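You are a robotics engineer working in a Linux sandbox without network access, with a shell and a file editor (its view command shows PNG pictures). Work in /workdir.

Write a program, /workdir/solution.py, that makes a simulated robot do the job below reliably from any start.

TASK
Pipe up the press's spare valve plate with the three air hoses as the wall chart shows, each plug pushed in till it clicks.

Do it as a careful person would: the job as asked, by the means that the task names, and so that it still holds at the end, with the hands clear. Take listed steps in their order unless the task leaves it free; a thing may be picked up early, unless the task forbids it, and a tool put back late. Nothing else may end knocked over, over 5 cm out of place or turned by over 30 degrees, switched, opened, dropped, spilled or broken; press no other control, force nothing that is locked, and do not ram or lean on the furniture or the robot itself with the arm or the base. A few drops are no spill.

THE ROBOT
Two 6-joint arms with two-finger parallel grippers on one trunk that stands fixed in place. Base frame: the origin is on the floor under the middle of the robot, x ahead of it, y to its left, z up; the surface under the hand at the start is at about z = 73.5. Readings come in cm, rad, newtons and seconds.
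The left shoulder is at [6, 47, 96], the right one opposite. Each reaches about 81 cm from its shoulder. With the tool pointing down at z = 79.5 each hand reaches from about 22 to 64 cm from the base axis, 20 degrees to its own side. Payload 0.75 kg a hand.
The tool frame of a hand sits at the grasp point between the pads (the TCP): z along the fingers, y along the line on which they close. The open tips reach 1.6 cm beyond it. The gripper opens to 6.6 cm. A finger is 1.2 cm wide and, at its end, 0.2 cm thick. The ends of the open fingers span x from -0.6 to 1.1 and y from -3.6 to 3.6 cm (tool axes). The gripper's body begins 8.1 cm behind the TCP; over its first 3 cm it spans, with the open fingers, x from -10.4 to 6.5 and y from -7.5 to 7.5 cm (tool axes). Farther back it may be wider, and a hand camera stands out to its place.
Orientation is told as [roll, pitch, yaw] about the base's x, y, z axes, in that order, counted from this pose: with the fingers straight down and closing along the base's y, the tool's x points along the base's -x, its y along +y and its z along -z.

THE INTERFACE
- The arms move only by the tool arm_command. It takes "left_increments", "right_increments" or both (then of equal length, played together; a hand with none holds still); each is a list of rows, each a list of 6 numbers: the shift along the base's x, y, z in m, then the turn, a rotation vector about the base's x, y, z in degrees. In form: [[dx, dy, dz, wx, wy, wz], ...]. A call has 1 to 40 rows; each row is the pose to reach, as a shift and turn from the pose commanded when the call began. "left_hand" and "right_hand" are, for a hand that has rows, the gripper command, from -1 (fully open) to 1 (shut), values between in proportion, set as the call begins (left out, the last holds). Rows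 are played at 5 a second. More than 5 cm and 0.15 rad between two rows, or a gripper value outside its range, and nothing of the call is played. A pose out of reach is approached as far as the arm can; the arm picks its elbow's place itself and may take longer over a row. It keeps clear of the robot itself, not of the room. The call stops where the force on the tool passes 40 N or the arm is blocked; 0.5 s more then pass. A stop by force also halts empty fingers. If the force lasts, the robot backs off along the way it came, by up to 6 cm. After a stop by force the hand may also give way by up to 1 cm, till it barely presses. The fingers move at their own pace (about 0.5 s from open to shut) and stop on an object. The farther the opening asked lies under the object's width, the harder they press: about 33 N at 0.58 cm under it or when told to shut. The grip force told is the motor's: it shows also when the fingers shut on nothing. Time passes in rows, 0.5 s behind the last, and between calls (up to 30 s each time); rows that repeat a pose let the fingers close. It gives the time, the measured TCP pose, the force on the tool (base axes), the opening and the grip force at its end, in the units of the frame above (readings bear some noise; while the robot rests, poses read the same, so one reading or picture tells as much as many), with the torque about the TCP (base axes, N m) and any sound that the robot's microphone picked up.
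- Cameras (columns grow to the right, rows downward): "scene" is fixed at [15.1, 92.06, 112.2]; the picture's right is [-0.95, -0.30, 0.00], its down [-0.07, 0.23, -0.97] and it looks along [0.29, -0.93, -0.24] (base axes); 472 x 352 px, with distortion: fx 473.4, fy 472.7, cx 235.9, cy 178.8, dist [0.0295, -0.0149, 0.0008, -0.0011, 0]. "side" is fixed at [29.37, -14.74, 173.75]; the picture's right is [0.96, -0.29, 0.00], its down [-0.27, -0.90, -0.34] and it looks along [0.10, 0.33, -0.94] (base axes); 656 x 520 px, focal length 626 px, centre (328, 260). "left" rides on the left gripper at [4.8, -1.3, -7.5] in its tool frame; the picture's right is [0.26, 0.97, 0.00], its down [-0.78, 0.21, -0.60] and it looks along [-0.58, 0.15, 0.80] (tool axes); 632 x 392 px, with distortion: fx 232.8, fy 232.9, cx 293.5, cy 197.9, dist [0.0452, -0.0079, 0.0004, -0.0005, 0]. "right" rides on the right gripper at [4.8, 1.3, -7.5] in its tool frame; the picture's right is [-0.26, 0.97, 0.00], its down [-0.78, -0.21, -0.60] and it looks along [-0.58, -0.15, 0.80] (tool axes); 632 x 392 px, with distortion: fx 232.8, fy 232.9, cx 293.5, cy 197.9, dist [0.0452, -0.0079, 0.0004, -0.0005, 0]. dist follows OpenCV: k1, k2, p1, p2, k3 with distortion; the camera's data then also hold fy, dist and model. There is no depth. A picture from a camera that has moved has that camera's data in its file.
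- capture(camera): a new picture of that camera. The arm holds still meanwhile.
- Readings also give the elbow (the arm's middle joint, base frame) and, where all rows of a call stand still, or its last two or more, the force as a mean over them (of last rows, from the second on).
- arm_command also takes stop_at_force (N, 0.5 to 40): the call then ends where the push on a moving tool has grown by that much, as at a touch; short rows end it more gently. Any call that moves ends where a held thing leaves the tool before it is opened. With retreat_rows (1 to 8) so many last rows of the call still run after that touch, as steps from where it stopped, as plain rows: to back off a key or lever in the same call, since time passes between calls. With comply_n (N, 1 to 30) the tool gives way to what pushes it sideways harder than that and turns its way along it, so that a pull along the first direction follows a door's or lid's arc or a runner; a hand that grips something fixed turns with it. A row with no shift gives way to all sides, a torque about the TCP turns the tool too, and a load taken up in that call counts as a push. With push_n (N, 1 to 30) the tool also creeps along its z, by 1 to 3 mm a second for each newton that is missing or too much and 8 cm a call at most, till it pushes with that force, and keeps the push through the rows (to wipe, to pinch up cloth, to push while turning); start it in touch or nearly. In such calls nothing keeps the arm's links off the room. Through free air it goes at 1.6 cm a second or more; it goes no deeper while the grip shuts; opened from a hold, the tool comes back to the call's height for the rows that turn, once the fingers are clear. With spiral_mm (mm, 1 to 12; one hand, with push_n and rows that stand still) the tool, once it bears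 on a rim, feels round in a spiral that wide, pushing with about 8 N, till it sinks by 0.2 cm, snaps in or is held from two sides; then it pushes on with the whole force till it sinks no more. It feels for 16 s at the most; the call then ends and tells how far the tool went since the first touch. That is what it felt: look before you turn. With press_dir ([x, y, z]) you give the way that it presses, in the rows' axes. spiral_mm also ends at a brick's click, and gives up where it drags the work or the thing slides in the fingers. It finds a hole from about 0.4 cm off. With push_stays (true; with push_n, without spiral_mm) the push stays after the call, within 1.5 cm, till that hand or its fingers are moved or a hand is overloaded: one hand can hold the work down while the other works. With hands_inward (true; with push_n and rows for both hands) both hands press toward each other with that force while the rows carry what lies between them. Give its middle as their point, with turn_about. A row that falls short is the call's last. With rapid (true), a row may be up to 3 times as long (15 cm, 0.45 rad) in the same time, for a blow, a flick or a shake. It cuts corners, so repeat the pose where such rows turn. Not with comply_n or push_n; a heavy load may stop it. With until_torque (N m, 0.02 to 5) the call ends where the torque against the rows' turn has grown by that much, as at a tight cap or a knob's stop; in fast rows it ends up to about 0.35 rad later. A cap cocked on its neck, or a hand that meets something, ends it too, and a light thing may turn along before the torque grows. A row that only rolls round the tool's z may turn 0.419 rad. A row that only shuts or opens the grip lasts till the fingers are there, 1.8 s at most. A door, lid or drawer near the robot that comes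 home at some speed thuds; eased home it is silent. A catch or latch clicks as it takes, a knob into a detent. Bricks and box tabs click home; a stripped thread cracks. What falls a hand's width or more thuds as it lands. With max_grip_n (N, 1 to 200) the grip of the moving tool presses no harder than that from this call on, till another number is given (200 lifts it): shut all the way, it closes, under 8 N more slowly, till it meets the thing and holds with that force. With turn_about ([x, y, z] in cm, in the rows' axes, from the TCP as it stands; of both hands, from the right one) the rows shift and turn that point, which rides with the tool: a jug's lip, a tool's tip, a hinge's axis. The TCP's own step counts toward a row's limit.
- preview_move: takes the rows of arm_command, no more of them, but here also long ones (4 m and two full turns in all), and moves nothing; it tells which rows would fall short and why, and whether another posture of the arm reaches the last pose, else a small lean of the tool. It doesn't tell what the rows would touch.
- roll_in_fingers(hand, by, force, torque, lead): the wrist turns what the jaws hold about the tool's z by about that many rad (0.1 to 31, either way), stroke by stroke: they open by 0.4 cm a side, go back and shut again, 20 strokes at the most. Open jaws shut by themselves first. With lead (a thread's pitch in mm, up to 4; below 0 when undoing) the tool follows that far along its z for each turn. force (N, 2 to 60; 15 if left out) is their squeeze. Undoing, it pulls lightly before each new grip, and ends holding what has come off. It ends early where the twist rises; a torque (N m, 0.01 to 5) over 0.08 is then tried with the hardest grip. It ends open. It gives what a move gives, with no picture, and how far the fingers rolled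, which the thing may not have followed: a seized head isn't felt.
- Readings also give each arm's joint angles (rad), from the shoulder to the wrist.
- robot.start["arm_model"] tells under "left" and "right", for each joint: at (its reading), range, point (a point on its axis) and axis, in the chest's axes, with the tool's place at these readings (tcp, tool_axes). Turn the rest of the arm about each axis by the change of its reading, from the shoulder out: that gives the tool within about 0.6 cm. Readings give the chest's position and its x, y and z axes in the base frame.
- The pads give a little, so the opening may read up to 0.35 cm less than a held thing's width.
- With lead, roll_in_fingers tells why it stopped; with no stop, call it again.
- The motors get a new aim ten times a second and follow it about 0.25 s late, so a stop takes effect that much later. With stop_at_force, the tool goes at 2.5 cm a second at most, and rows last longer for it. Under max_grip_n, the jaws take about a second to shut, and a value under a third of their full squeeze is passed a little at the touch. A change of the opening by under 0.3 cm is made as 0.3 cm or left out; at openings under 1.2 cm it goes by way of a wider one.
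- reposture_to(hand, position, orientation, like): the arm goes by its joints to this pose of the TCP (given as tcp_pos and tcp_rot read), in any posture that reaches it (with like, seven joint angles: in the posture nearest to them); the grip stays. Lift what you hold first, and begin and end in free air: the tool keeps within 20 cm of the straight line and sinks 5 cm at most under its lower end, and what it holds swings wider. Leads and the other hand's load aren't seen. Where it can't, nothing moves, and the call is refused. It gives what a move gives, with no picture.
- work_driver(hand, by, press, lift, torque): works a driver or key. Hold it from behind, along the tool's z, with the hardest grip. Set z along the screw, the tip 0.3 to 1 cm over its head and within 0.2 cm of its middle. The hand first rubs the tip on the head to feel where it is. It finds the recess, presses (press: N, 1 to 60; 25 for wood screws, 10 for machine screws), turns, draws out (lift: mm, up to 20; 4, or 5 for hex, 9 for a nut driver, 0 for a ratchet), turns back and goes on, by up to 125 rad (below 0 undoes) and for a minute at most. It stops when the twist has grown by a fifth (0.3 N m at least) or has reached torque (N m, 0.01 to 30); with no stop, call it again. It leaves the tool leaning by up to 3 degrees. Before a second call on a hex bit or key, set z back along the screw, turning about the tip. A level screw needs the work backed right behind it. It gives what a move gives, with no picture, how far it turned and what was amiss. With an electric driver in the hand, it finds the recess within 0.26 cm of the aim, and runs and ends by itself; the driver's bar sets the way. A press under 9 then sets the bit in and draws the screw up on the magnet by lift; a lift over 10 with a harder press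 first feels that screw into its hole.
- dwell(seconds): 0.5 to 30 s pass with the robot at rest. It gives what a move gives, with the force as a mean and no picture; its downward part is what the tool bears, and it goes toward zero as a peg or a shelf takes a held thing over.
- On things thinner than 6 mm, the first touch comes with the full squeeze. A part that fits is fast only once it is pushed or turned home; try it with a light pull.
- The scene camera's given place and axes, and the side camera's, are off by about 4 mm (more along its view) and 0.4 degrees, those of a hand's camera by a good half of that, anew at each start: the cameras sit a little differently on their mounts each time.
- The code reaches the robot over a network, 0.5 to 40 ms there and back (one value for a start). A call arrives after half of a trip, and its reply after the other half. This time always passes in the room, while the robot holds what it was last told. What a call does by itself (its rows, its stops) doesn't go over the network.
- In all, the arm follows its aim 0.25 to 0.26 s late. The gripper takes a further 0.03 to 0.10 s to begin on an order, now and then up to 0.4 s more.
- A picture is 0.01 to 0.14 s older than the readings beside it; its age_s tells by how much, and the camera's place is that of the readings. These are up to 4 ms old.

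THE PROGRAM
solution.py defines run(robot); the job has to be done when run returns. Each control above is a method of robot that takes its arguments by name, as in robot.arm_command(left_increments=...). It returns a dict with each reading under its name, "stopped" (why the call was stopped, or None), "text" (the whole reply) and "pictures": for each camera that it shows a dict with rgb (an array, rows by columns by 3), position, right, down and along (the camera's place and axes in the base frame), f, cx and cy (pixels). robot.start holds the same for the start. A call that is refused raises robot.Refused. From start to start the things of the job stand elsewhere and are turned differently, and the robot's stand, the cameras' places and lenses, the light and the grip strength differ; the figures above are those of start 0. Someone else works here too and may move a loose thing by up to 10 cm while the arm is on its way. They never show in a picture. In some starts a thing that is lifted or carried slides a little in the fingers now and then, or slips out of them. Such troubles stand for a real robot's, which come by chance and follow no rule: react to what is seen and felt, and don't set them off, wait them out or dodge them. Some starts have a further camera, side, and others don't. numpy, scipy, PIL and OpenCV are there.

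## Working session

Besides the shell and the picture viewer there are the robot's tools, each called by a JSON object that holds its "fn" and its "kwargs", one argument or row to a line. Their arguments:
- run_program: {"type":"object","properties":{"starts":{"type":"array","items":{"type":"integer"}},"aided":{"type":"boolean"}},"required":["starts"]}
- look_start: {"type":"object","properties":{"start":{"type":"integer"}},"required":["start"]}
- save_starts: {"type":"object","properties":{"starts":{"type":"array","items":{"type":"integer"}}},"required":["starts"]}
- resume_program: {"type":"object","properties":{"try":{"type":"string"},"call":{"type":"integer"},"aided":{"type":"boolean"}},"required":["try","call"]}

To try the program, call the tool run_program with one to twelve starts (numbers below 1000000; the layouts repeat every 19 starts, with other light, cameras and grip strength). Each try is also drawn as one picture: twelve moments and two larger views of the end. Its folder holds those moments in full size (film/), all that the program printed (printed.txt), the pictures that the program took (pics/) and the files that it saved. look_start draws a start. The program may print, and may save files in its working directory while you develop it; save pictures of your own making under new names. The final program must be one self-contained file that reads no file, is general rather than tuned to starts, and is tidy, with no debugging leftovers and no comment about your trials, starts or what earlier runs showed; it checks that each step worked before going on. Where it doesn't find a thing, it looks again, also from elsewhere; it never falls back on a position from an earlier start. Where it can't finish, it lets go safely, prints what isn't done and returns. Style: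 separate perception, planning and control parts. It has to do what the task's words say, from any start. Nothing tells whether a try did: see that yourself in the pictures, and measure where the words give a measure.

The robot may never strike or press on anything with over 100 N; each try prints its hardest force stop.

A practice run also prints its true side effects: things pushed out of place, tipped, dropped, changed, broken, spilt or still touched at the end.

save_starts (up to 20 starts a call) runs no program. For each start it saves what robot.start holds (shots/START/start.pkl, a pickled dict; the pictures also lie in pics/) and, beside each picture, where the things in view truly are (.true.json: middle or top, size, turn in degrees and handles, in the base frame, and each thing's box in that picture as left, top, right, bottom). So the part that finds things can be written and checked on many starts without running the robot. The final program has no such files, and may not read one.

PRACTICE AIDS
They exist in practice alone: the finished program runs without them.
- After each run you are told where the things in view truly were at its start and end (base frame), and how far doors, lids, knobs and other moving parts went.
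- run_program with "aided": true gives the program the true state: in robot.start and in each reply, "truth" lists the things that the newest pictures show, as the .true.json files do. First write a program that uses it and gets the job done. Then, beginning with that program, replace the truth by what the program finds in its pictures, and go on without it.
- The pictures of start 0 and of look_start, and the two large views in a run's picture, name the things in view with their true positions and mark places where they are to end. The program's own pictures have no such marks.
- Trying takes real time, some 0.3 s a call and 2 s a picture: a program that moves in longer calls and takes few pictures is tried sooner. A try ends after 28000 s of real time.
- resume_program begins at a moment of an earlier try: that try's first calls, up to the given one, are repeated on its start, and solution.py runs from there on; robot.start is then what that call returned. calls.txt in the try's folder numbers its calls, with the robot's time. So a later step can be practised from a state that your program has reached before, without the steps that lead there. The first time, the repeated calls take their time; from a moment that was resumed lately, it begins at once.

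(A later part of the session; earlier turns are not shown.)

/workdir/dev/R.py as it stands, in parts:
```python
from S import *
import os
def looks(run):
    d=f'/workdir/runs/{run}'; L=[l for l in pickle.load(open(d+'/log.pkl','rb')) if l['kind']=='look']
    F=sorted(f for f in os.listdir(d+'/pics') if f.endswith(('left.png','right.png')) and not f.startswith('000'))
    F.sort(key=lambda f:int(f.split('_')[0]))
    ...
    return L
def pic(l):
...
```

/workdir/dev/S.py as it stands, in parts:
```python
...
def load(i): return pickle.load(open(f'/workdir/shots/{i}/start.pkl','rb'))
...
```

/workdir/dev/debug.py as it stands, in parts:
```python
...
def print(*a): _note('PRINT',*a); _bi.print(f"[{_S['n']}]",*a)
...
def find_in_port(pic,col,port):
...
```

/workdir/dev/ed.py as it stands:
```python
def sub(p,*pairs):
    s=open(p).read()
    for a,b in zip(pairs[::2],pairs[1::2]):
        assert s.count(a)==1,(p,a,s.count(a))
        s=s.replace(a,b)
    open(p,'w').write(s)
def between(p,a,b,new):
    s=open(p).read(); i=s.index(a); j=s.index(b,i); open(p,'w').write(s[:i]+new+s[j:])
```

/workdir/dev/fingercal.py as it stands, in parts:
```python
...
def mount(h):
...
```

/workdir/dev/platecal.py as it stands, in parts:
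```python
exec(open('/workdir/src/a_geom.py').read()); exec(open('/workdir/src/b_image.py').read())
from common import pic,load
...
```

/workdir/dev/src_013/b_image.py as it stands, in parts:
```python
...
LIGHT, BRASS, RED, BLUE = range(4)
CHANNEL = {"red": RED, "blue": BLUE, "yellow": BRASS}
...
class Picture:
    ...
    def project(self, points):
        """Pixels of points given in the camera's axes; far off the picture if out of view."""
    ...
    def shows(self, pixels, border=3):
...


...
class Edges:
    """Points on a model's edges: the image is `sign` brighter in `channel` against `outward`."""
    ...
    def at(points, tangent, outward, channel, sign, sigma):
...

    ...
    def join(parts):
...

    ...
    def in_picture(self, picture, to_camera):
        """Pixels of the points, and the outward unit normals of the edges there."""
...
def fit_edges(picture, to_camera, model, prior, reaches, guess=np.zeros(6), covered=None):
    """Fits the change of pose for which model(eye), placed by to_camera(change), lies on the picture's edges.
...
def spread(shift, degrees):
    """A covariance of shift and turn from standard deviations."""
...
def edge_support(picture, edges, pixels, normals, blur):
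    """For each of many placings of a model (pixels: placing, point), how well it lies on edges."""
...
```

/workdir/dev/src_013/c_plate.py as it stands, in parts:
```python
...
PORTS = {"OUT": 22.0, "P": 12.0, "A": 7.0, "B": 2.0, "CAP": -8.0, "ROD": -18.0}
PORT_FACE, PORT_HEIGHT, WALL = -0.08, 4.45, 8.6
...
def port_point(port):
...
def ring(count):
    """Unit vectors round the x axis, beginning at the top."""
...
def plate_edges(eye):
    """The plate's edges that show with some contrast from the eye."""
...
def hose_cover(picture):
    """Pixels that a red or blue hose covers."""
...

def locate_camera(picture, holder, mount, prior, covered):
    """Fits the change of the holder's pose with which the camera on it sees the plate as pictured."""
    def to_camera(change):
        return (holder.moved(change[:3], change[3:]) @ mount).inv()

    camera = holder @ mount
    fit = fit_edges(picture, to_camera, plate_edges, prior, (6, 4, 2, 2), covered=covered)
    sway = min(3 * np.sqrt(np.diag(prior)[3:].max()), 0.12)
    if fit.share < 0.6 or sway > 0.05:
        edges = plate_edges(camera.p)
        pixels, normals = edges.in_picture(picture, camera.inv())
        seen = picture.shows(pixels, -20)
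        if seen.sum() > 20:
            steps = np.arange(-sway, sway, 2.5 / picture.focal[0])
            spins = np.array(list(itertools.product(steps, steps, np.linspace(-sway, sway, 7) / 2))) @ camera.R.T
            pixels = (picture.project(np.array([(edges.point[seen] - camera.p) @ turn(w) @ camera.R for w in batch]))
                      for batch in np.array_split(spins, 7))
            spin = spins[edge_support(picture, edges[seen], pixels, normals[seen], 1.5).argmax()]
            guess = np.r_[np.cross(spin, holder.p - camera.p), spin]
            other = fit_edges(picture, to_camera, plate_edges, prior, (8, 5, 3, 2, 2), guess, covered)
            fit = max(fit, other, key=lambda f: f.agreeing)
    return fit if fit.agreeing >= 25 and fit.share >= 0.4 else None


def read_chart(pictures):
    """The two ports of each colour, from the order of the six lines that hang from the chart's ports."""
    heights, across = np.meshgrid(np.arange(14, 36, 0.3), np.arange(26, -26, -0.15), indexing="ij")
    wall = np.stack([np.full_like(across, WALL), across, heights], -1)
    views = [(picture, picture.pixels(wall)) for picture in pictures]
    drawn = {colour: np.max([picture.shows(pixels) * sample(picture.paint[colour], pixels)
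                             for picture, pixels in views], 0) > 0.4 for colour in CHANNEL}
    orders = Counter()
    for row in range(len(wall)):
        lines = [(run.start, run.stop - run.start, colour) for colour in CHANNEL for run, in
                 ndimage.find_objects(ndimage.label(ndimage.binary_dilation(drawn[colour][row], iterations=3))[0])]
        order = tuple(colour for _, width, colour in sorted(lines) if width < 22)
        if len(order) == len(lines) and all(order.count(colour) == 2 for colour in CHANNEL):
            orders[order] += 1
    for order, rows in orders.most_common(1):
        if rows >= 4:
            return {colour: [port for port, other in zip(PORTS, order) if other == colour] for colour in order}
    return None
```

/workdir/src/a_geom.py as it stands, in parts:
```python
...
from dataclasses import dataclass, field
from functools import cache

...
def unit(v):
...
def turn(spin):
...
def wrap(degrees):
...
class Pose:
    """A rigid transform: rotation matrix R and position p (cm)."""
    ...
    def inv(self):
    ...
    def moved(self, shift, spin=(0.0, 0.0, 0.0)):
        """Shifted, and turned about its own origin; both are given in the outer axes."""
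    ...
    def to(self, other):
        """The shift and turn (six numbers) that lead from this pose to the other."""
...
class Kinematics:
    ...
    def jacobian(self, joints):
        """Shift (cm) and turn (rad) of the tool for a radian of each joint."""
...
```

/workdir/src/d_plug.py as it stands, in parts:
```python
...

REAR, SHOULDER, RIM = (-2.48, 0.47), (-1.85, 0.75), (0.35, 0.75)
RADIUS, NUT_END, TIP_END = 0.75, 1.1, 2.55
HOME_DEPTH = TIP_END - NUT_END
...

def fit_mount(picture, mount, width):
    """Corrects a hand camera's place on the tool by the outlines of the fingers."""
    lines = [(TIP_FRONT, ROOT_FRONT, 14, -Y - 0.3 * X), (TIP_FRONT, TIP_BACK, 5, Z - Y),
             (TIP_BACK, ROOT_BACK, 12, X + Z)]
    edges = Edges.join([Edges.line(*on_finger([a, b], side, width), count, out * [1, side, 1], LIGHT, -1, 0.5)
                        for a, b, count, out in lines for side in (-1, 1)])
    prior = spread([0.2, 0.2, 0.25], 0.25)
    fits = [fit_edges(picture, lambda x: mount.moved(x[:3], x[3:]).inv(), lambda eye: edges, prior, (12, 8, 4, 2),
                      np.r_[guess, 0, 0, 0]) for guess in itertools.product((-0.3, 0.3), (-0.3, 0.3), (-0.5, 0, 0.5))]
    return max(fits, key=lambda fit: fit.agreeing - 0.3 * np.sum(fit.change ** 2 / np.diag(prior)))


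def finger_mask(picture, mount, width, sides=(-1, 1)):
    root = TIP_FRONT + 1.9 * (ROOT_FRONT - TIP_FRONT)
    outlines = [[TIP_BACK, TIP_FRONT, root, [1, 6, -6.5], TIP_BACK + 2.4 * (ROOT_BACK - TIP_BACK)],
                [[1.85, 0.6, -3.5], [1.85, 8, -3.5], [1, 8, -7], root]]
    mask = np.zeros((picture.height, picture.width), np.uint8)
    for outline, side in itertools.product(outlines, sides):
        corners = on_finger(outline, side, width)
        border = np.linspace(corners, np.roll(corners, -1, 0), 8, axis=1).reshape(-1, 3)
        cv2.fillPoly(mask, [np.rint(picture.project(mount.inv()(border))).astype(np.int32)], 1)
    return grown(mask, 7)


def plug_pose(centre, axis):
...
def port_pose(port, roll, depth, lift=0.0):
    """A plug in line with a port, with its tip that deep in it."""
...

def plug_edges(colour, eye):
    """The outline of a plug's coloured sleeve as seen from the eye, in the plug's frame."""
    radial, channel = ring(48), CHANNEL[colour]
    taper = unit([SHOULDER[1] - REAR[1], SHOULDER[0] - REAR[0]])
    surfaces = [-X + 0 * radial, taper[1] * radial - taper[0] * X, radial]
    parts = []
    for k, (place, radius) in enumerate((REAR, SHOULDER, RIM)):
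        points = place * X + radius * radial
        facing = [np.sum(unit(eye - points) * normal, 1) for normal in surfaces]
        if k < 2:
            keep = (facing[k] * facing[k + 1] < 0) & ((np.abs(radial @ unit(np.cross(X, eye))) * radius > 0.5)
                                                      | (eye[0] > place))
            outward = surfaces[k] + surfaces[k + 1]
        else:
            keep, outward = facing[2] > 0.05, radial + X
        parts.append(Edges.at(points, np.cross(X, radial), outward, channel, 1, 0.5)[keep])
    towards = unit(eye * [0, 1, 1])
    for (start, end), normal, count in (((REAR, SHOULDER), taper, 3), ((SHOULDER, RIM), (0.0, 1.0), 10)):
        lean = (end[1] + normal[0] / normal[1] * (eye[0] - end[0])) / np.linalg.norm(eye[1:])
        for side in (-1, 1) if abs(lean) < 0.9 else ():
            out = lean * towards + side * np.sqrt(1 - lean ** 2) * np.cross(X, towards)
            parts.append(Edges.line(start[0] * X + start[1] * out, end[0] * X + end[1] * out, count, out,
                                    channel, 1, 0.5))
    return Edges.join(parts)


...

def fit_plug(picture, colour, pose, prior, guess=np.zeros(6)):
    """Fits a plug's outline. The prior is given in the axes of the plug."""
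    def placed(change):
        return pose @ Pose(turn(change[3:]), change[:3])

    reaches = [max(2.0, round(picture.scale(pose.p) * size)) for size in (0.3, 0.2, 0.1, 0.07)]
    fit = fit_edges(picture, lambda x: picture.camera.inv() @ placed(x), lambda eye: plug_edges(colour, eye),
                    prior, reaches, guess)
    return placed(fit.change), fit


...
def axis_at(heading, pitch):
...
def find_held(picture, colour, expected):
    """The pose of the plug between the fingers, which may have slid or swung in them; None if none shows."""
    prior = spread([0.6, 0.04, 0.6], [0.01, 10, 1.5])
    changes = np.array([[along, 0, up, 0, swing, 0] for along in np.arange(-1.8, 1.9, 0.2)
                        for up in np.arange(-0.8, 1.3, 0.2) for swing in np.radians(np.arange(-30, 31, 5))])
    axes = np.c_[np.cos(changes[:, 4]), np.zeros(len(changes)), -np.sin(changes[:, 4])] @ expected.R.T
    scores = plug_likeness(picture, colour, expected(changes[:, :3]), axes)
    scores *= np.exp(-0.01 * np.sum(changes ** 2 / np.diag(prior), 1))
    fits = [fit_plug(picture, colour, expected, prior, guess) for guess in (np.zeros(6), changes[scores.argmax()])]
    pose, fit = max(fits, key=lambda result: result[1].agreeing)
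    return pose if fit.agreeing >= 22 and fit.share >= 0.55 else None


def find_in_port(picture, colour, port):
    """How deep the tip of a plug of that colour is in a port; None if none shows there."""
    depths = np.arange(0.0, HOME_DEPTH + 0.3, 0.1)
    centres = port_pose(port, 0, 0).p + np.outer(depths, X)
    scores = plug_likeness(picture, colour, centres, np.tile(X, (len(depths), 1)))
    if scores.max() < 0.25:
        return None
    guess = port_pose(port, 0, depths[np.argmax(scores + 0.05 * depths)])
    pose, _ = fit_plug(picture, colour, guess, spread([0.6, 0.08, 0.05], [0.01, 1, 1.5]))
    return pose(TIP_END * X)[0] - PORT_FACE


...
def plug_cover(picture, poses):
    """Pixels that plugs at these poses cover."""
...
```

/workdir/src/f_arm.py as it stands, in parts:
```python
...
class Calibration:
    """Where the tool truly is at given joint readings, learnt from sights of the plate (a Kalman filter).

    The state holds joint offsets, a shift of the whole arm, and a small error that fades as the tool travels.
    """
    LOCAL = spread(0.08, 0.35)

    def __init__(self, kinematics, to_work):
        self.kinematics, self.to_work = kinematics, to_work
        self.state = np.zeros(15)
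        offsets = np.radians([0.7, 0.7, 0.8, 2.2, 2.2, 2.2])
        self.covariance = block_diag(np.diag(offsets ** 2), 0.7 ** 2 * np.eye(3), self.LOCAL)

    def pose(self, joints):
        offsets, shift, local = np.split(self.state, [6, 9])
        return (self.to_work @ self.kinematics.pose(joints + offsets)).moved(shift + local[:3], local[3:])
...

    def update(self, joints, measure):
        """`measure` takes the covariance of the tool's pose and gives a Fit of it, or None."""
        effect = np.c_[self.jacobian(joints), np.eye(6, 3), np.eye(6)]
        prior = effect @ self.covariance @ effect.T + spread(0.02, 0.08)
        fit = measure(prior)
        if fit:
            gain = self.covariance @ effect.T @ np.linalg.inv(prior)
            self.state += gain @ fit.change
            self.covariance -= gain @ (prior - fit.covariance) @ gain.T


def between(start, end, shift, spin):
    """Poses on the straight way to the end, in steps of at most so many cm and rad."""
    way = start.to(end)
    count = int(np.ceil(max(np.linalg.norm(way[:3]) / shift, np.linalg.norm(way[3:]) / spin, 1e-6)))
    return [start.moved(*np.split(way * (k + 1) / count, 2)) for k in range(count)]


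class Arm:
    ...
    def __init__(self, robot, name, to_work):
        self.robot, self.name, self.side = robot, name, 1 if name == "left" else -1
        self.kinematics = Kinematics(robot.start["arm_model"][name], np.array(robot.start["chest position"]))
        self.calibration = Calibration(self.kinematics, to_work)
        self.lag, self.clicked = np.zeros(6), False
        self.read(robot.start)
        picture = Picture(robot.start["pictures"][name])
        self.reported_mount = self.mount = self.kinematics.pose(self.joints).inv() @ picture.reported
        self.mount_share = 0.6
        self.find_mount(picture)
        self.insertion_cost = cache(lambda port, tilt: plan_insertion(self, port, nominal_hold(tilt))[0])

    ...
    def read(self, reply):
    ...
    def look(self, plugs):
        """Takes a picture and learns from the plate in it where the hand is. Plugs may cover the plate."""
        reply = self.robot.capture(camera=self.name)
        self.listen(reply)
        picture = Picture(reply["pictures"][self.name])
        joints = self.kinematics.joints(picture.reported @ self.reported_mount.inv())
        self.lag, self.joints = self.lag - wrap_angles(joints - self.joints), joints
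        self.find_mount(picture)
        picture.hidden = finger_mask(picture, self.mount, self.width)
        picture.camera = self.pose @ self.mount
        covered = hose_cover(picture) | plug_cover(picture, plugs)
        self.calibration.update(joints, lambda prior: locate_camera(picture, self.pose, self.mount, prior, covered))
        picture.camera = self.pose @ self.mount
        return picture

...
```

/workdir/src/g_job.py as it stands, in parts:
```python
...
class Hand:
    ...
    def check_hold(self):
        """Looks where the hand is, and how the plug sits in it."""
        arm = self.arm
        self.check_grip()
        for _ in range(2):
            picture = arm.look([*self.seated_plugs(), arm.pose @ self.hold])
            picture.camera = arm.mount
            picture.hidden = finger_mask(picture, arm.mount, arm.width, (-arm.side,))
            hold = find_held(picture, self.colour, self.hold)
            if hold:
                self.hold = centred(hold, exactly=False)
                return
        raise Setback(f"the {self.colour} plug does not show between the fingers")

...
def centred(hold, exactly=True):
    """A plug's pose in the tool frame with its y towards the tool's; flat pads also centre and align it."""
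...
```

View /workdir/v/a.png

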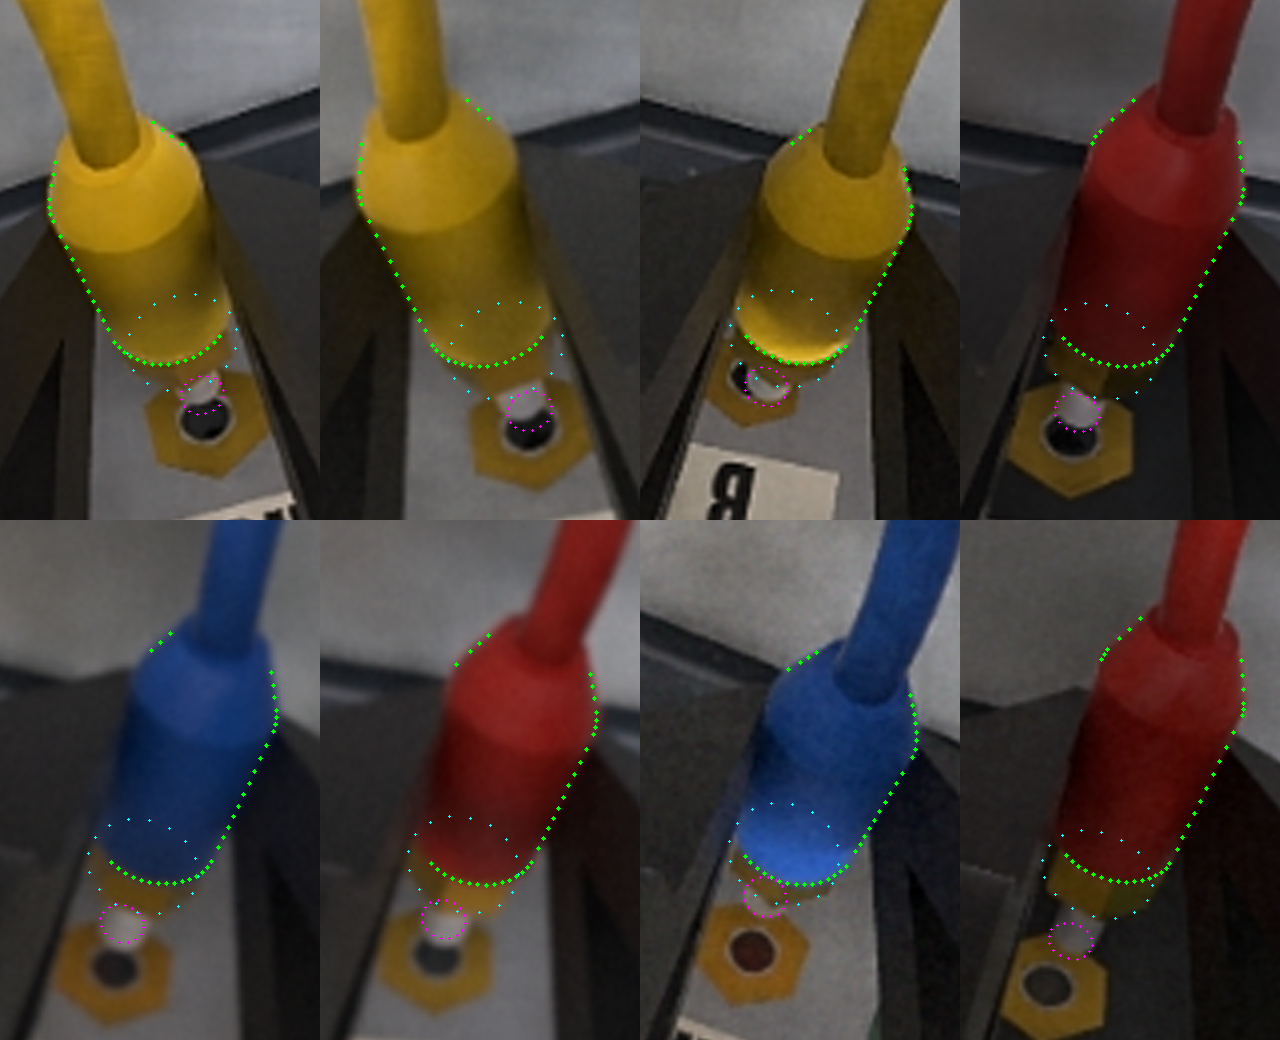

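```bash
cd /workdir/dev; nproc; cat > w5.py <<'E'
from R import *
import glob,sys
from multiprocessing import Pool
def items(run):
    out=[]; L=looks(run)
    for l in L:
        if not l['hold'] or not l['fit'] or l['fit'][2]<.85: continue
        cam=Pose(*l['cam']); M=Pose(*l['mount']); T=cam@M.inv(); P=T@Pose(*l['hold'])
        if not(P.p[0]>-5.6 and P.p[2]>3.8): continue
        ts=[t for t in l['truth'] or [] if t['name']==l['colour']+' hose plug']
        if not ts: continue
        t=min(ts,key=lambda t:np.linalg.norm(t['centre']-l['off']-P.p)); c=np.array(t['centre']); c[2]=(c[2]+np.mean(t['foot_top_z']))/2-.05
        l['true']=plug_pose(c-l['off'],axis_at(wrap(t['yaw']+90),t['tilt']-90)); l['run']=run; l.pop('truth')
        l['true']=(l['true'].R,l['true'].p); out.append(l)
    return out
if __name__=='__main__':
    D=[l for d in sorted(glob.glob('/workdir/runs/016_*')+glob.glob('/workdir/runs/013_*')) for l in items(d.split('/')[-1])]
    print(len(D)); pickle.dump(D,open('held.pkl','wb'))
E
python w5.py
cat > w6.py <<'E'
from R import *
import S,sys
from multiprocessing import Pool
D=[l for l in pickle.load(open('held.pkl','rb')) if l['true'][1][0]<-2.7][::2]
def edges2(colour,eye,inner,shrink):
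    e=plug_edges(colour,eye)
    if inner:
        radial=ring(48); pts=SHOULDER[0]*X+SHOULDER[1]*radial; keep=np.sum(unit(eye-pts)*radial,1)>0.35
        e=Edges.join([e,Edges.at(pts,np.cross(X,radial),X+0*radial,LIGHT,1,inner)[keep]])
    return e
def fit(P,l,ys=.04,inner=0,yaw=1.5):
    pose=Pose(*l['hold']); prior=spread([0.6,ys,0.6],[0.01,10,yaw])
    placed=lambda c:pose@Pose(turn(c[3:]),c[:3])
    f=fit_edges(P,lambda x:P.camera.inv()@placed(x),lambda eye:edges2(l['colour'],eye,inner,0),prior,[7,5,2,2])
    return placed(f.change)
def one(l):
    P=pic(l); M=Pose(*l['mount']); cam=P.camera; P.camera=M; T=cam@M.inv(); side=1 if l['arm']=='left' else -1; true=Pose(*l['true']); out=[]
    l=dict(l); h=centred(Pose(*l['hold'])); l['hold']=(h.R,h.p)
    m1=finger_mask(P,M,l['width'],(-side,)); m0=m1&False
    for mask,kw in V.values():
        P.hidden=m1 if mask else m0; e=T@fit(P,l,**kw); ray=unit(e.p-cam.p)
        out.append([(e.p-true.p)@ray,*(e(TIP_END*X)-true(TIP_END*X)),np.degrees(e.R[2,0]-true.R[2,0]),np.degrees(e.R[1,0]-true.R[1,0])*side])
    return out
V={'base':(1,{}),'nomask':(0,{}),'y.02':(1,dict(ys=.015)),'y.1':(1,dict(ys=.1)),'inner':(1,dict(inner=.5)),'inner nomask':(0,dict(inner=.5)),'inner y.1':(1,dict(inner=.5,ys=.1)),'inner y.02':(1,dict(inner=.5,ys=.015)),'inner yaw':(1,dict(inner=.5,yaw=.3))}
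with Pool() as p: E=np.array(p.map(one,D))
print(len(D),'ray tipx tipy tipz pitch yaw')
for k,n in enumerate(V): print('%-14s'%n,'mean',E[:,k].mean(0),'sd',E[:,k].std(0),'tipz by colour',[round(E[[l['colour']==c for l in D],k,3].mean(),2) for c in CHANNEL])
E
time python w6.py
```

```text
2
2589
379 ray tipx tipy tipz pitch yaw
base           mean [ 0.13  0.1   0.   -0.11 -0.53 -0.18] sd [0.09 0.08 0.05 0.08 1.9  0.78] tipz by colour [np.float64(-0.14), np.float64(-0.14), np.float64(-0.05)]
nomask         mean [ 0.11  0.08  0.02 -0.06  0.04  0.03] sd [0.08 0.07 0.04 0.09 1.75 0.73] tipz by colour [np.float64(-0.1), np.float64(-0.08), np.float64(-0.01)]
y.02           mean [ 0.09  0.07  0.   -0.1  -0.76 -0.14] sd [0.17 0.15 0.04 0.08 1.98 0.82] tipz by colour [np.float64(-0.14), np.float64(-0.13), np.float64(-0.03)]
y.1            mean [ 0.15  0.11  0.   -0.11 -0.38 -0.22] sd [0.08 0.07 0.05 0.11 1.62 0.65] tipz by colour [np.float64(-0.15), np.float64(-0.14), np.float64(-0.06)]
inner          mean [ 0.2   0.16 -0.   -0.06  1.25 -0.52] sd [0.08 0.06 0.04 0.06 0.81 0.53] tipz by colour [np.float64(-0.09), np.float64(-0.09), np.float64(-0.01)]
inner nomask   mean [ 0.15  0.12  0.01 -0.03  1.27 -0.17] sd [0.08 0.07 0.04 0.07 0.74 0.6 ] tipz by colour [np.float64(-0.07), np.float64(-0.05), np.float64(0.02)]
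inner y.1      mean [ 0.21  0.17 -0.   -0.07  1.29 -0.51] sd [0.08 0.06 0.04 0.07 0.81 0.54] tipz by colour [np.float64(-0.1), np.float64(-0.1), np.float64(-0.02)]
inner y.02     mean [ 0.14  0.11 -0.01 -0.04  1.09 -0.54] sd [0.17 0.13 0.05 0.08 1.04 0.57] tipz by colour [np.float64(-0.06), np.float64(-0.07), np.float64(0.01)]
inner yaw      mean [ 0.18  0.14  0.01 -0.06  1.15 -0.34] sd [0.09 0.07 0.04 0.07 0.77 0.54] tipz by colour [np.float64(-0.08), np.float64(-0.09), np.float64(-0.01)]
real	0m40.329s
user	1m16.875s
sys	0m2.172s
```

```bash
cd /workdir/dev; cat > w7.py <<'E'
import glob,pickle,json,time,os,sys
exec(open('S.py').read()); exec(open('R.py').read().replace('from S import *',''))
from multiprocessing import Pool
src=open('w6.py').read(); exec(src[src.index('D=['):src.index('def one')])
def one(l):
    global REAR,SHOULDER,RIM
    P=pic(l); M=Pose(*l['mount']); cam=P.camera; P.camera=M; T=cam@M.inv(); side=1 if l['arm']=='left' else -1; true=Pose(*l['true']); out=[]
    l=dict(l); h=centred(Pose(*l['hold'])); l['hold']=(h.R,h.p)
    m1=finger_mask(P,M,l['width'],(-side,)); m0=m1&False
    for mask,g in V:
        REAR,SHOULDER,RIM=(g[0],g[1]),(g[2],g[4]),(g[3],g[4])
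        P.hidden=m1 if mask else m0; e=T@fit(P,l,inner=.5,ys=.05); ray=unit(e.p-cam.p)
        out.append([(e.p-true.p)@ray,*(e(TIP_END*X)-true(TIP_END*X)),np.degrees(e.R[2,0]-true.R[2,0]),np.degrees(e.R[1,0]-true.R[1,0])*side])
    return out
V=eval(sys.argv[1])
with Pool() as p: E=np.array(p.map(one,D))
print(len(D),'ray tipx tipy tipz pitch yaw')
for k,n in enumerate(V): print(n,'mean',E[:,k].mean(0).round(3),'sd',E[:,k].std(0),'by colour x,z,pitch',*[E[[l['colour']==c for l in D],k][:,[1,3,4]].mean(0) for c in CHANNEL])
E
python w7.py "[(m,g) for m in (1,0) for g in [(-2.48,.47,-1.85,.35,.75),(-2.48,.47,-1.8,.35,.75),(-2.48,.47,-1.85,.4,.75),(-2.48,.47,-1.85,.35,.735),(-2.48,.45,-1.8,.4,.735)]]"
```

```text
379 ray tipx tipy tipz pitch yaw
(1, (-2.48, 0.47, -1.85, 0.35, 0.75)) mean [ 0.2   0.16 -0.   -0.07  1.27 -0.51] sd [0.08 0.06 0.04 0.06 0.81 0.53] by colour x,z,pitch [ 0.17 -0.09  1.39] [ 0.18 -0.1   1.04] [ 0.13 -0.02  1.37]
(1, (-2.48, 0.47, -1.8, 0.35, 0.75)) mean [ 0.17  0.13 -0.02 -0.01  2.16 -0.76] sd [0.08 0.07 0.05 0.06 0.98 0.57] by colour x,z,pitch [ 0.14 -0.02  2.41] [ 0.15 -0.04  1.86] [0.1  0.04 2.19]
(1, (-2.48, 0.47, -1.85, 0.4, 0.75)) mean [ 0.23  0.17  0.01 -0.12  0.71 -0.38] sd [0.11 0.07 0.07 0.16 1.58 0.76] by colour x,z,pitch [ 0.18 -0.17  0.57] [ 0.19 -0.17  0.29] [ 0.13 -0.03  1.25]
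(1, (-2.48, 0.47, -1.85, 0.35, 0.735)) mean [ 0.1   0.08 -0.   -0.03  0.7  -0.33] sd [0.08 0.07 0.04 0.06 0.83 0.53] by colour x,z,pitch [ 0.1  -0.05  0.81] [ 0.09 -0.06  0.45] [0.05 0.02 0.83]
(1, (-2.48, 0.45, -1.8, 0.4, 0.735)) mean [ 0.06  0.03 -0.   -0.02  0.83 -0.37] sd [0.1  0.07 0.06 0.13 1.39 0.68] by colour x,z,pitch [ 0.05 -0.06  0.83] [ 0.05 -0.06  0.45] [-0.    0.05  1.19]
(0, (-2.48, 0.47, -1.85, 0.35, 0.75)) mean [ 0.16  0.13  0.01 -0.04  1.29 -0.16] sd [0.08 0.07 0.04 0.07 0.74 0.6 ] by colour x,z,pitch [ 0.15 -0.07  1.4 ] [ 0.13 -0.06  1.08] [0.09 0.01 1.38]
(0, (-2.48, 0.47, -1.8, 0.35, 0.75)) mean [ 0.12  0.09  0.01  0.02  2.14 -0.34] sd [0.08 0.07 0.04 0.07 0.89 0.64] by colour x,z,pitch [0.11 0.   2.38] [ 0.1  -0.    1.88] [0.06 0.06 2.16]
(0, (-2.48, 0.47, -1.85, 0.4, 0.75)) mean [ 0.2   0.14  0.03 -0.11  0.59 -0.02] sd [0.09 0.07 0.05 0.1  1.   0.63] by colour x,z,pitch [ 0.17 -0.16  0.59] [ 0.15 -0.13  0.32] [ 0.11 -0.04  0.85]
(0, (-2.48, 0.47, -1.85, 0.35, 0.735)) mean [ 0.06  0.05  0.01 -0.    0.68 -0.01] sd [0.09 0.07 0.04 0.06 0.71 0.57] by colour x,z,pitch [ 0.08 -0.04  0.79] [ 0.05 -0.03  0.45] [0.01 0.05 0.79]
(0, (-2.48, 0.45, -1.8, 0.4, 0.735)) mean [ 0.03  0.    0.01 -0.01  0.69 -0.01] sd [0.09 0.07 0.04 0.07 0.79 0.58] by colour x,z,pitch [ 0.04 -0.04  0.81] [ 0.01 -0.03  0.45] [-0.04  0.05  0.81]
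```

```bash
cd /workdir; cp -r src dev/src_016; cat > /tmp/e.py <<'E'
from ed import *
between('src/c_plate.py','def locate_camera','def read_chart','''def search_camera(picture, holder, mount, prior):
    """Of many changes of the holder's pose, drawn from the prior, the few that lay the plate best on edges."""
    camera = holder @ mount
    edges = plate_edges(camera.p)
    pixels, normals = edges.in_picture(picture, camera.inv())
    seen = picture.shows(pixels, -20)
    if seen.sum() < 30:
        return []

    def placed(batch):
        turns = Rotation.from_rotvec(batch[:, 3:]).as_matrix() @ holder.R
        return picture.project(mount.inv()((edges.point[seen] - holder.p - batch[:, None, :3]) @ turns))

    changes = np.random.default_rng(0).multivariate_normal(np.zeros(6), 1.5 * prior, (20, 600))
    support = edge_support(picture, edges[seen], map(placed, changes), normals[seen], 2.0)
    return changes.reshape(-1, 6)[np.argsort(-support)[:6]]


def locate_camera(picture, holder, mount, covered, prior, least):
    """Fits the change of the holder's pose with which the camera on it sees the plate as pictured.

    Gives None unless most of the plate's edge points in view agree, and at least so many.
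    """
    def fitted(guess):
        return fit_edges(picture, lambda x: (holder.moved(x[:3], x[3:]) @ mount).inv(), plate_edges, prior,
                         (7, 4, 2, 2), guess, covered)

    fit = fitted(np.zeros(6))
    if fit.share < 0.8:
        fit = max([fit, *map(fitted, search_camera(picture, holder, mount, prior))], key=lambda fit: fit.agreeing)
    return fit if fit.agreeing >= least and fit.share >= 0.7 else None


''')
between('src/f_arm.py','    def update(self','def between','''    def update(self, joints, measure):
        """Learns from measure(covariance of the tool's pose, least evidence), which gives a Fit or None.

        Where the sight doesn't fit what is known so far, that is doubted, on stronger evidence.
        """
        effect = np.c_[self.jacobian(joints), np.eye(6, 3), np.eye(6)]
        for covariance, least in ((self.covariance, 25), (self.covariance + self.UNKNOWN, 45)):
            prior = effect @ covariance @ effect.T + spread(0.02, 0.08)
            fit = measure(prior, least)
            if fit:
                gain = covariance @ effect.T @ np.linalg.inv(prior)
                self.state += gain @ fit.change
                self.covariance = covariance - gain @ (prior - fit.covariance) @ gain.T
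                return True
        return False


''')
sub('src/f_arm.py','''    LOCAL = spread(0.08, 0.35)
''','''    LOCAL = spread(0.08, 0.35)
    UNKNOWN = block_diag(np.diag(np.radians([0.7, 0.7, 0.8, 2.2, 2.2, 2.2]) ** 2), 0.7 ** 2 * np.eye(3), LOCAL)
''','''        self.state = np.zeros(15)
        offsets = np.radians([0.7, 0.7, 0.8, 2.2, 2.2, 2.2])
        self.covariance = block_diag(np.diag(offsets ** 2), 0.7 ** 2 * np.eye(3), self.LOCAL)
''','''        self.state, self.covariance = np.zeros(15), self.UNKNOWN.copy()
''','''        self.calibration.update(joints, lambda prior: locate_camera(picture, self.pose, self.mount, prior, covered))
''','''        self.located = self.calibration.update(joints, partial(locate_camera, picture, self.pose, self.mount, covered))
''','self.lag, self.clicked = np.zeros(6), False','self.lag, self.clicked, self.located = np.zeros(6), False, False')
sub('src/a_geom.py','import cache','import cache, partial')
sub('src/d_plug.py','(-1.85, 0.75), (0.35, 0.75)','(-1.85, 0.725), (0.35, 0.725)',
'''def plug_edges(colour, eye):
    """The outline of a plug's coloured sleeve as seen from the eye, in the plug's frame."""
''','''def plug_edges(colour, eye, crease):
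    """The outline of a plug's coloured sleeve as seen from the eye, in the plug's frame.

    With `crease`, also the line where its lit rear cone meets its shaded side.
    """
''','''    towards = unit(eye * [0, 1, 1])
''','''        if k == 1 and crease:
            parts.append(Edges.at(points, np.cross(X, radial), X, LIGHT, 1, 0.5)[facing[2] > 0.35])
    towards = unit(eye * [0, 1, 1])
''','pose, prior, guess=np.zeros(6)):\n    """Fits a plug','pose, prior, guess=np.zeros(6), crease=False):\n    """Fits a plug',
'''lambda x: picture.camera.inv() @ placed(x), lambda eye: plug_edges(colour, eye),
''','''lambda x: picture.camera.inv() @ placed(x), lambda eye: plug_edges(colour, eye, crease),
''','''spread([0.6, 0.04, 0.6], [0.01, 10, 1.5])''','''spread([0.6, 0.05, 0.6], [0.01, 10, 1.5])''',
'''    fits = [fit_plug(picture, colour, expected, prior, guess) for guess in (np.zeros(6), changes[scores.argmax()])]
''','''    guesses = np.zeros(6), changes[scores.argmax()]
    fits = [fit_plug(picture, colour, expected, prior, guess, crease=True) for guess in guesses]
''','mount, width, sides=(-1, 1)):','mount, width):','itertools.product(outlines, sides)','itertools.product(outlines, (-1, 1))',
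'''    guess = port_pose(port, 0, depths[np.argmax(scores + 0.05 * depths)])
    pose, _ = fit_plug(picture, colour, guess, spread([0.6, 0.08, 0.05], [0.01, 1, 1.5]))
    return pose(TIP_END * X)[0] - PORT_FACE
''','''    fits = [fit_plug(picture, colour, port_pose(port, 0, depth), spread([0.2, 0.05, 0.04], [0.01, 1, 1]), crease=True)
            for depth in HOME_DEPTH - np.array([0.0, 0.3, 0.6, 1.0])]
    pose, _ = max(fits, key=lambda result: result[1].agreeing)
    return pose(TIP_END * X)[0] - PORT_FACE
''')
sub('src/g_job.py','''            picture.hidden = finger_mask(picture, arm.mount, arm.width, (-arm.side,))
''','''            picture.hidden[:] = False
''')
E
PYTHONPATH=dev python /tmp/e.py; cd dev; cat > w8.py <<'E'
# re-acquisition of the plate from a wrong pose
from R import *
from multiprocessing import Pool
import glob
D=[l for d in sorted(glob.glob('/workdir/runs/016_*')) for l in looks(d.split('/')[-1])[::14] if l['fit'] and l['fit'][2]>.8]
def one(a):
    k,l=a; rng=np.random.default_rng(k); P=pic(l); M=Pose(*l['mount']); T=P.camera@M.inv(); P.hidden=finger_mask(P,M,l['width'])
    far=P.camera.p[2]>26; e=np.r_[rng.normal(0,.7,3),np.radians(rng.normal(0,3 if far else 1.2,3))]; H=T.moved(e[:3],e[3:]); P.camera=H@M
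    cov=hose_cover(P)|plug_cover(P,[Pose(*p) for p in l['seated']]+([H@Pose(*l['hold'])] if l['hold'] else []))
    t=time.process_time(); f=locate_camera(P,H,M,cov,spread(1.0,2.4),45); t=time.process_time()-t
    err=np.linalg.norm(H.moved(f.change[:3],f.change[3:]).to(T)*[1,1,1,10,10,10]) if f else -1
    return far,bool(l['hold']),l['fit'][1],f.agreeing if f else 0,f.share if f else 0,err,np.linalg.norm(e[:3]),t
with Pool() as p: E=np.array(p.map(one,list(enumerate(D))))
for n,m in(('survey',E[:,0]==1),('held',E[:,1]==1),('pick',(E[:,0]==0)&(E[:,1]==0))):
    e=E[m]; print(n,len(e),'none',(e[:,5]<0).sum(),'wrong',(e[:,5]>.3).sum(),'time',e[:,7].mean()); print(e[(e[:,5]<0)|(e[:,5]>.3)][:,2:7])
E
time python w8.py
```

```text
survey 26 none 1 wrong 6 time 0.7960049843846156
[[ 60.     0.     0.    -1.     1.66]
 [262.   251.     0.88   0.96   1.4 ]
 [256.   257.     0.9    0.43   1.11]
 [318.   318.     0.84   0.51   1.17]
 [198.   197.     0.91   0.53   0.41]
 [160.   166.     0.83   6.2    0.37]
 [197.   199.     0.78   0.43   1.61]]
held 107 none 3 wrong 3 time 0.4882356967757005
[[57.    0.    0.   -1.    2.63]
 [32.    0.    0.   -1.    2.01]
 [69.   65.    0.86  0.57  2.06]
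 [75.   67.    0.85  1.06  1.07]
 [92.   74.    0.86  1.31  0.86]
 [47.    0.    0.   -1.    0.71]]
pick 18 none 1 wrong 3 time 0.47859317499999915
[[113.   115.     0.94   0.38   1.32]
 [136.   134.     0.93   0.3    0.98]
 [ 33.     0.     0.    -1.     1.17]
 [ 84.    73.     0.84   2.85   1.2 ]]
real	0m46.537s
user	1m25.756s
sys	0m3.208s
```

```bash
cd /workdir; cat > /tmp/e.py <<'E'
from ed import *
sub('src/c_plate.py','''    fit = fitted(np.zeros(6))
    if fit.share < 0.8:
        fit = max([fit, *map(fitted, search_camera(picture, holder, mount, prior))], key=lambda fit: fit.agreeing)
''','''    def merit(fit):
        return fit.agreeing - 0.5 * fit.change @ np.linalg.solve(prior, fit.change)

    fit = fitted(np.zeros(6))
    if fit.share < 0.9 or np.trace(prior) > 1:
        fit = max([fit, *map(fitted, search_camera(picture, holder, mount, prior))], key=merit)
''')
E
PYTHONPATH=dev python /tmp/e.py; cd dev; sed -i 's/np.linalg.norm(e\[:3\]),t$/np.linalg.norm(e[:3]),t,k,l["n"],int(l["file"].split("start")[1][:2]),np.sqrt(np.trace(f.covariance[:3,:3])) if f else 0/; s/\[:,2:7\]/[:,2:]/' w8.py; time python w8.py
```

```text
survey 26 none 1 wrong 7 time 0.9319289959615387
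[[ 60.     0.     0.    -1.     1.66   0.44  21.   403.    36.     0.  ]
 [262.   251.     0.88   0.95   1.4    1.14  30.   253.    37.     0.32]
 [256.   257.     0.9    0.43   1.11   0.88  54.   288.    39.     0.31]
 [318.   318.     0.84   0.51   1.17   0.92  65.   200.    40.     0.28]
 [198.   197.     0.91   0.53   0.41   0.85  67.   275.    40.     0.34]
 [160.   148.     0.89   0.8    0.37   0.82  71.   442.    40.     0.39]
 [197.   197.     0.92   0.31   1.46   0.62  76.    78.    41.     0.34]
 [197.   199.     0.78   0.43   1.61   1.12  82.   364.    41.     0.36]]
held 107 none 2 wrong 3 time 0.5971331806915886
[[ 57.     0.     0.    -1.     2.63   0.44  26.    86.    37.     0.  ]
 [ 32.     0.     0.    -1.     2.01   0.43  34.   412.    37.     0.  ]
 [106.   103.     0.94   0.57   0.88   0.62  41.   244.    38.     0.05]
 [ 69.    65.     0.86   0.57   2.06   0.37  63.   115.    40.     0.06]
 [ 47.    47.     0.94   0.68   0.71   0.39 104.   334.    43.     0.27]]
pick 18 none 1 wrong 2 time 0.6866901281111107
[[113.   116.     0.94   0.32   1.32   0.57  90.   215.    42.     0.27]
 [ 33.     0.     0.    -1.     1.17   0.37 123.   617.    44.     0.  ]
 [ 84.    83.     0.94   0.37   1.2    0.98 147.   332.    46.     0.32]]
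real	0m56.841s
user	1m44.462s
sys	0m3.309s
```

```bash
cd /workdir; cat > /tmp/e.py <<'E'
from ed import *
sub('src/c_plate.py','''search_camera(picture, holder, mount, prior))], key=merit)
''','''search_camera(picture, holder, mount, prior))], key=merit)
        fit = max(fit, fitted(fit.change), key=merit)
''')
E
PYTHONPATH=dev python /tmp/e.py; cd dev; python w8.py | grep -A4 held; cat > w9.py <<'E'
from R import *
import S
from multiprocessing import Pool
import glob
A=[l for d in sorted(glob.glob('/workdir/runs/016_*')) for l in looks(d.split('/')[-1])]
D=[l for k,l in enumerate(A) if l['hold'] and (not A[k-1]['hold'] or k%9==0)]
last={}
_f=S.fit_plug
def fp(*a,**k):
    r=_f(*a,**k); last.setdefault('f',[]).append(r[1]); return r
S.fit_plug=fp
def one(l):
    P=pic(l); M=Pose(*l['mount']); T=P.camera@M.inv(); P.camera=M; P.hidden[:]=False; last.clear()
    h=find_held(P,l['colour'],Pose(*l['hold'])); f=max(last['f'],key=lambda f:f.agreeing); e=T@(h or Pose(*l['hold']))
    ts=[t for t in l['truth'] or [] if t['name']==l['colour']+' hose plug']
    t=min(ts,key=lambda t:np.linalg.norm(t['centre']-l['off']-e.p)); c=np.array(t['centre']); c[2]=(c[2]+np.mean(t['foot_top_z']))/2-.05
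    return e.p[0]<-8,f.agreeing,f.share,*(e.p-c+l['off']),np.degrees(np.arcsin(e.R[2,0]))-t['tilt']+90,l['fit'] is not None and l['fit'][2]>.8
with Pool() as p: E=np.array(p.map(one,D))
for m in(0,1):
    e=E[(E[:,0]==m)]; print(len(e),'agree',np.percentile(e[:,1],[0,5,50]),'share',np.percentile(e[:,2],[0,5,50])); e=e[e[:,-1]>0]; print(e[:,3:7].mean(0),e[:,3:7].std(0),np.abs(e[:,3:7]).max(0))
D=[l for l in A if not l['hold'] and l['fit'] and l['fit'][2]>.8 and l['truth']]
CH={'OUT':'red','P':'red','A':'blue','CAP':'blue','B':'yellow','ROD':'yellow'}
def two(l):
    P=pic(l); P.hidden=finger_mask(P,Pose(*l['mount']),l['width']); out=[]
    for port,col in CH.items():
        d=np.linalg.norm(P.camera.p-port_point(port))
        if not(d<19 and abs(P.camera.p[1]-PORTS[port])<5 and P.camera.p[0]>-14 and P.shows(P.pixels(port_pose(port,0,HOME_DEPTH)(np.outer([-1.85,.35],X)))).all()): continue
        t=[t['centre'][0]-l['off'][0]+1.18 for t in l['truth'] if t['name']==col+' hose plug' and abs(t['centre'][1]-l['off'][1]-PORTS[port])<.3 and abs(t['centre'][2]-78)<.3]
        if t:
            for sh in(0,.2,.4,.7):
                c=P.camera; P.camera=c.moved(-sh*X); r=find_in_port(P,col,port); P.camera=c
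                out.append((list(CHANNEL).index(col),sh,9 if r is None else r-HOME_DEPTH-t[0]+sh,d,l['n'],int(l['file'].split('start')[1][:2])))
    return out
with Pool() as p: E=np.array(sum(p.map(two,D),[]))
for c in range(3):
    for sh in(0,.2,.4,.7):
        e=E[(E[:,0]==c)&(E[:,1]==sh)][:,2]; print(list(CHANNEL)[c],sh,len(e),'%.3f %.3f'%(np.median(e),e.std()),np.percentile(e,[0,100]))
print(E[np.abs(E[:,2])>.1])
E
time python w9.py
```

```text
held 107 none 2 wrong 2 time 0.7784477274205609
[[ 57.     0.     0.    -1.     2.63   0.78  26.    86.    37.     0.  ]
 [ 32.     0.     0.    -1.     2.01   0.47  34.   412.    37.     0.  ]
 [106.   103.     0.94   0.57   0.88   0.68  41.   244.    38.     0.05]
 [ 47.    47.     0.94   0.68   0.71   0.48 104.   334.    43.     0.27]]
168 agree [49. 52. 61.] share [0.74 0.78 0.91]
[-0.03  0.01  0.03  0.26] [0.07 0.03 0.05 0.53] [0.21 0.09 0.17 2.2 ]
81 agree [47. 49. 59.] share [0.7  0.74 0.88]
[ 0.03  0.03 -0.01  0.06] [0.06 0.05 0.09 0.87] [0.14 0.17 0.23 3.69]
red 0 24 0.001 0.023 [-0.06  0.06]
red 0.2 24 0.006 0.021 [-0.04  0.07]
red 0.4 24 0.011 0.025 [-0.06  0.08]
red 0.7 24 0.011 0.021 [-0.03  0.08]
blue 0 32 0.006 0.020 [-0.08  0.05]
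blue 0.2 32 0.012 0.018 [-0.06  0.05]
blue 0.4 32 0.017 0.022 [-0.08  0.06]
blue 0.7 32 0.026 0.014 [-0.    0.06]
yellow 0 34 0.010 0.014 [-0.03  0.03]
yellow 0.2 34 0.017 0.018 [-0.05  0.04]
yellow 0.4 34 0.020 0.016 [-0.02  0.04]
yellow 0.7 34 0.021 0.017 [-0.02  0.05]
[]
real	0m48.810s
user	1m21.889s
sys	0m5.132s
```

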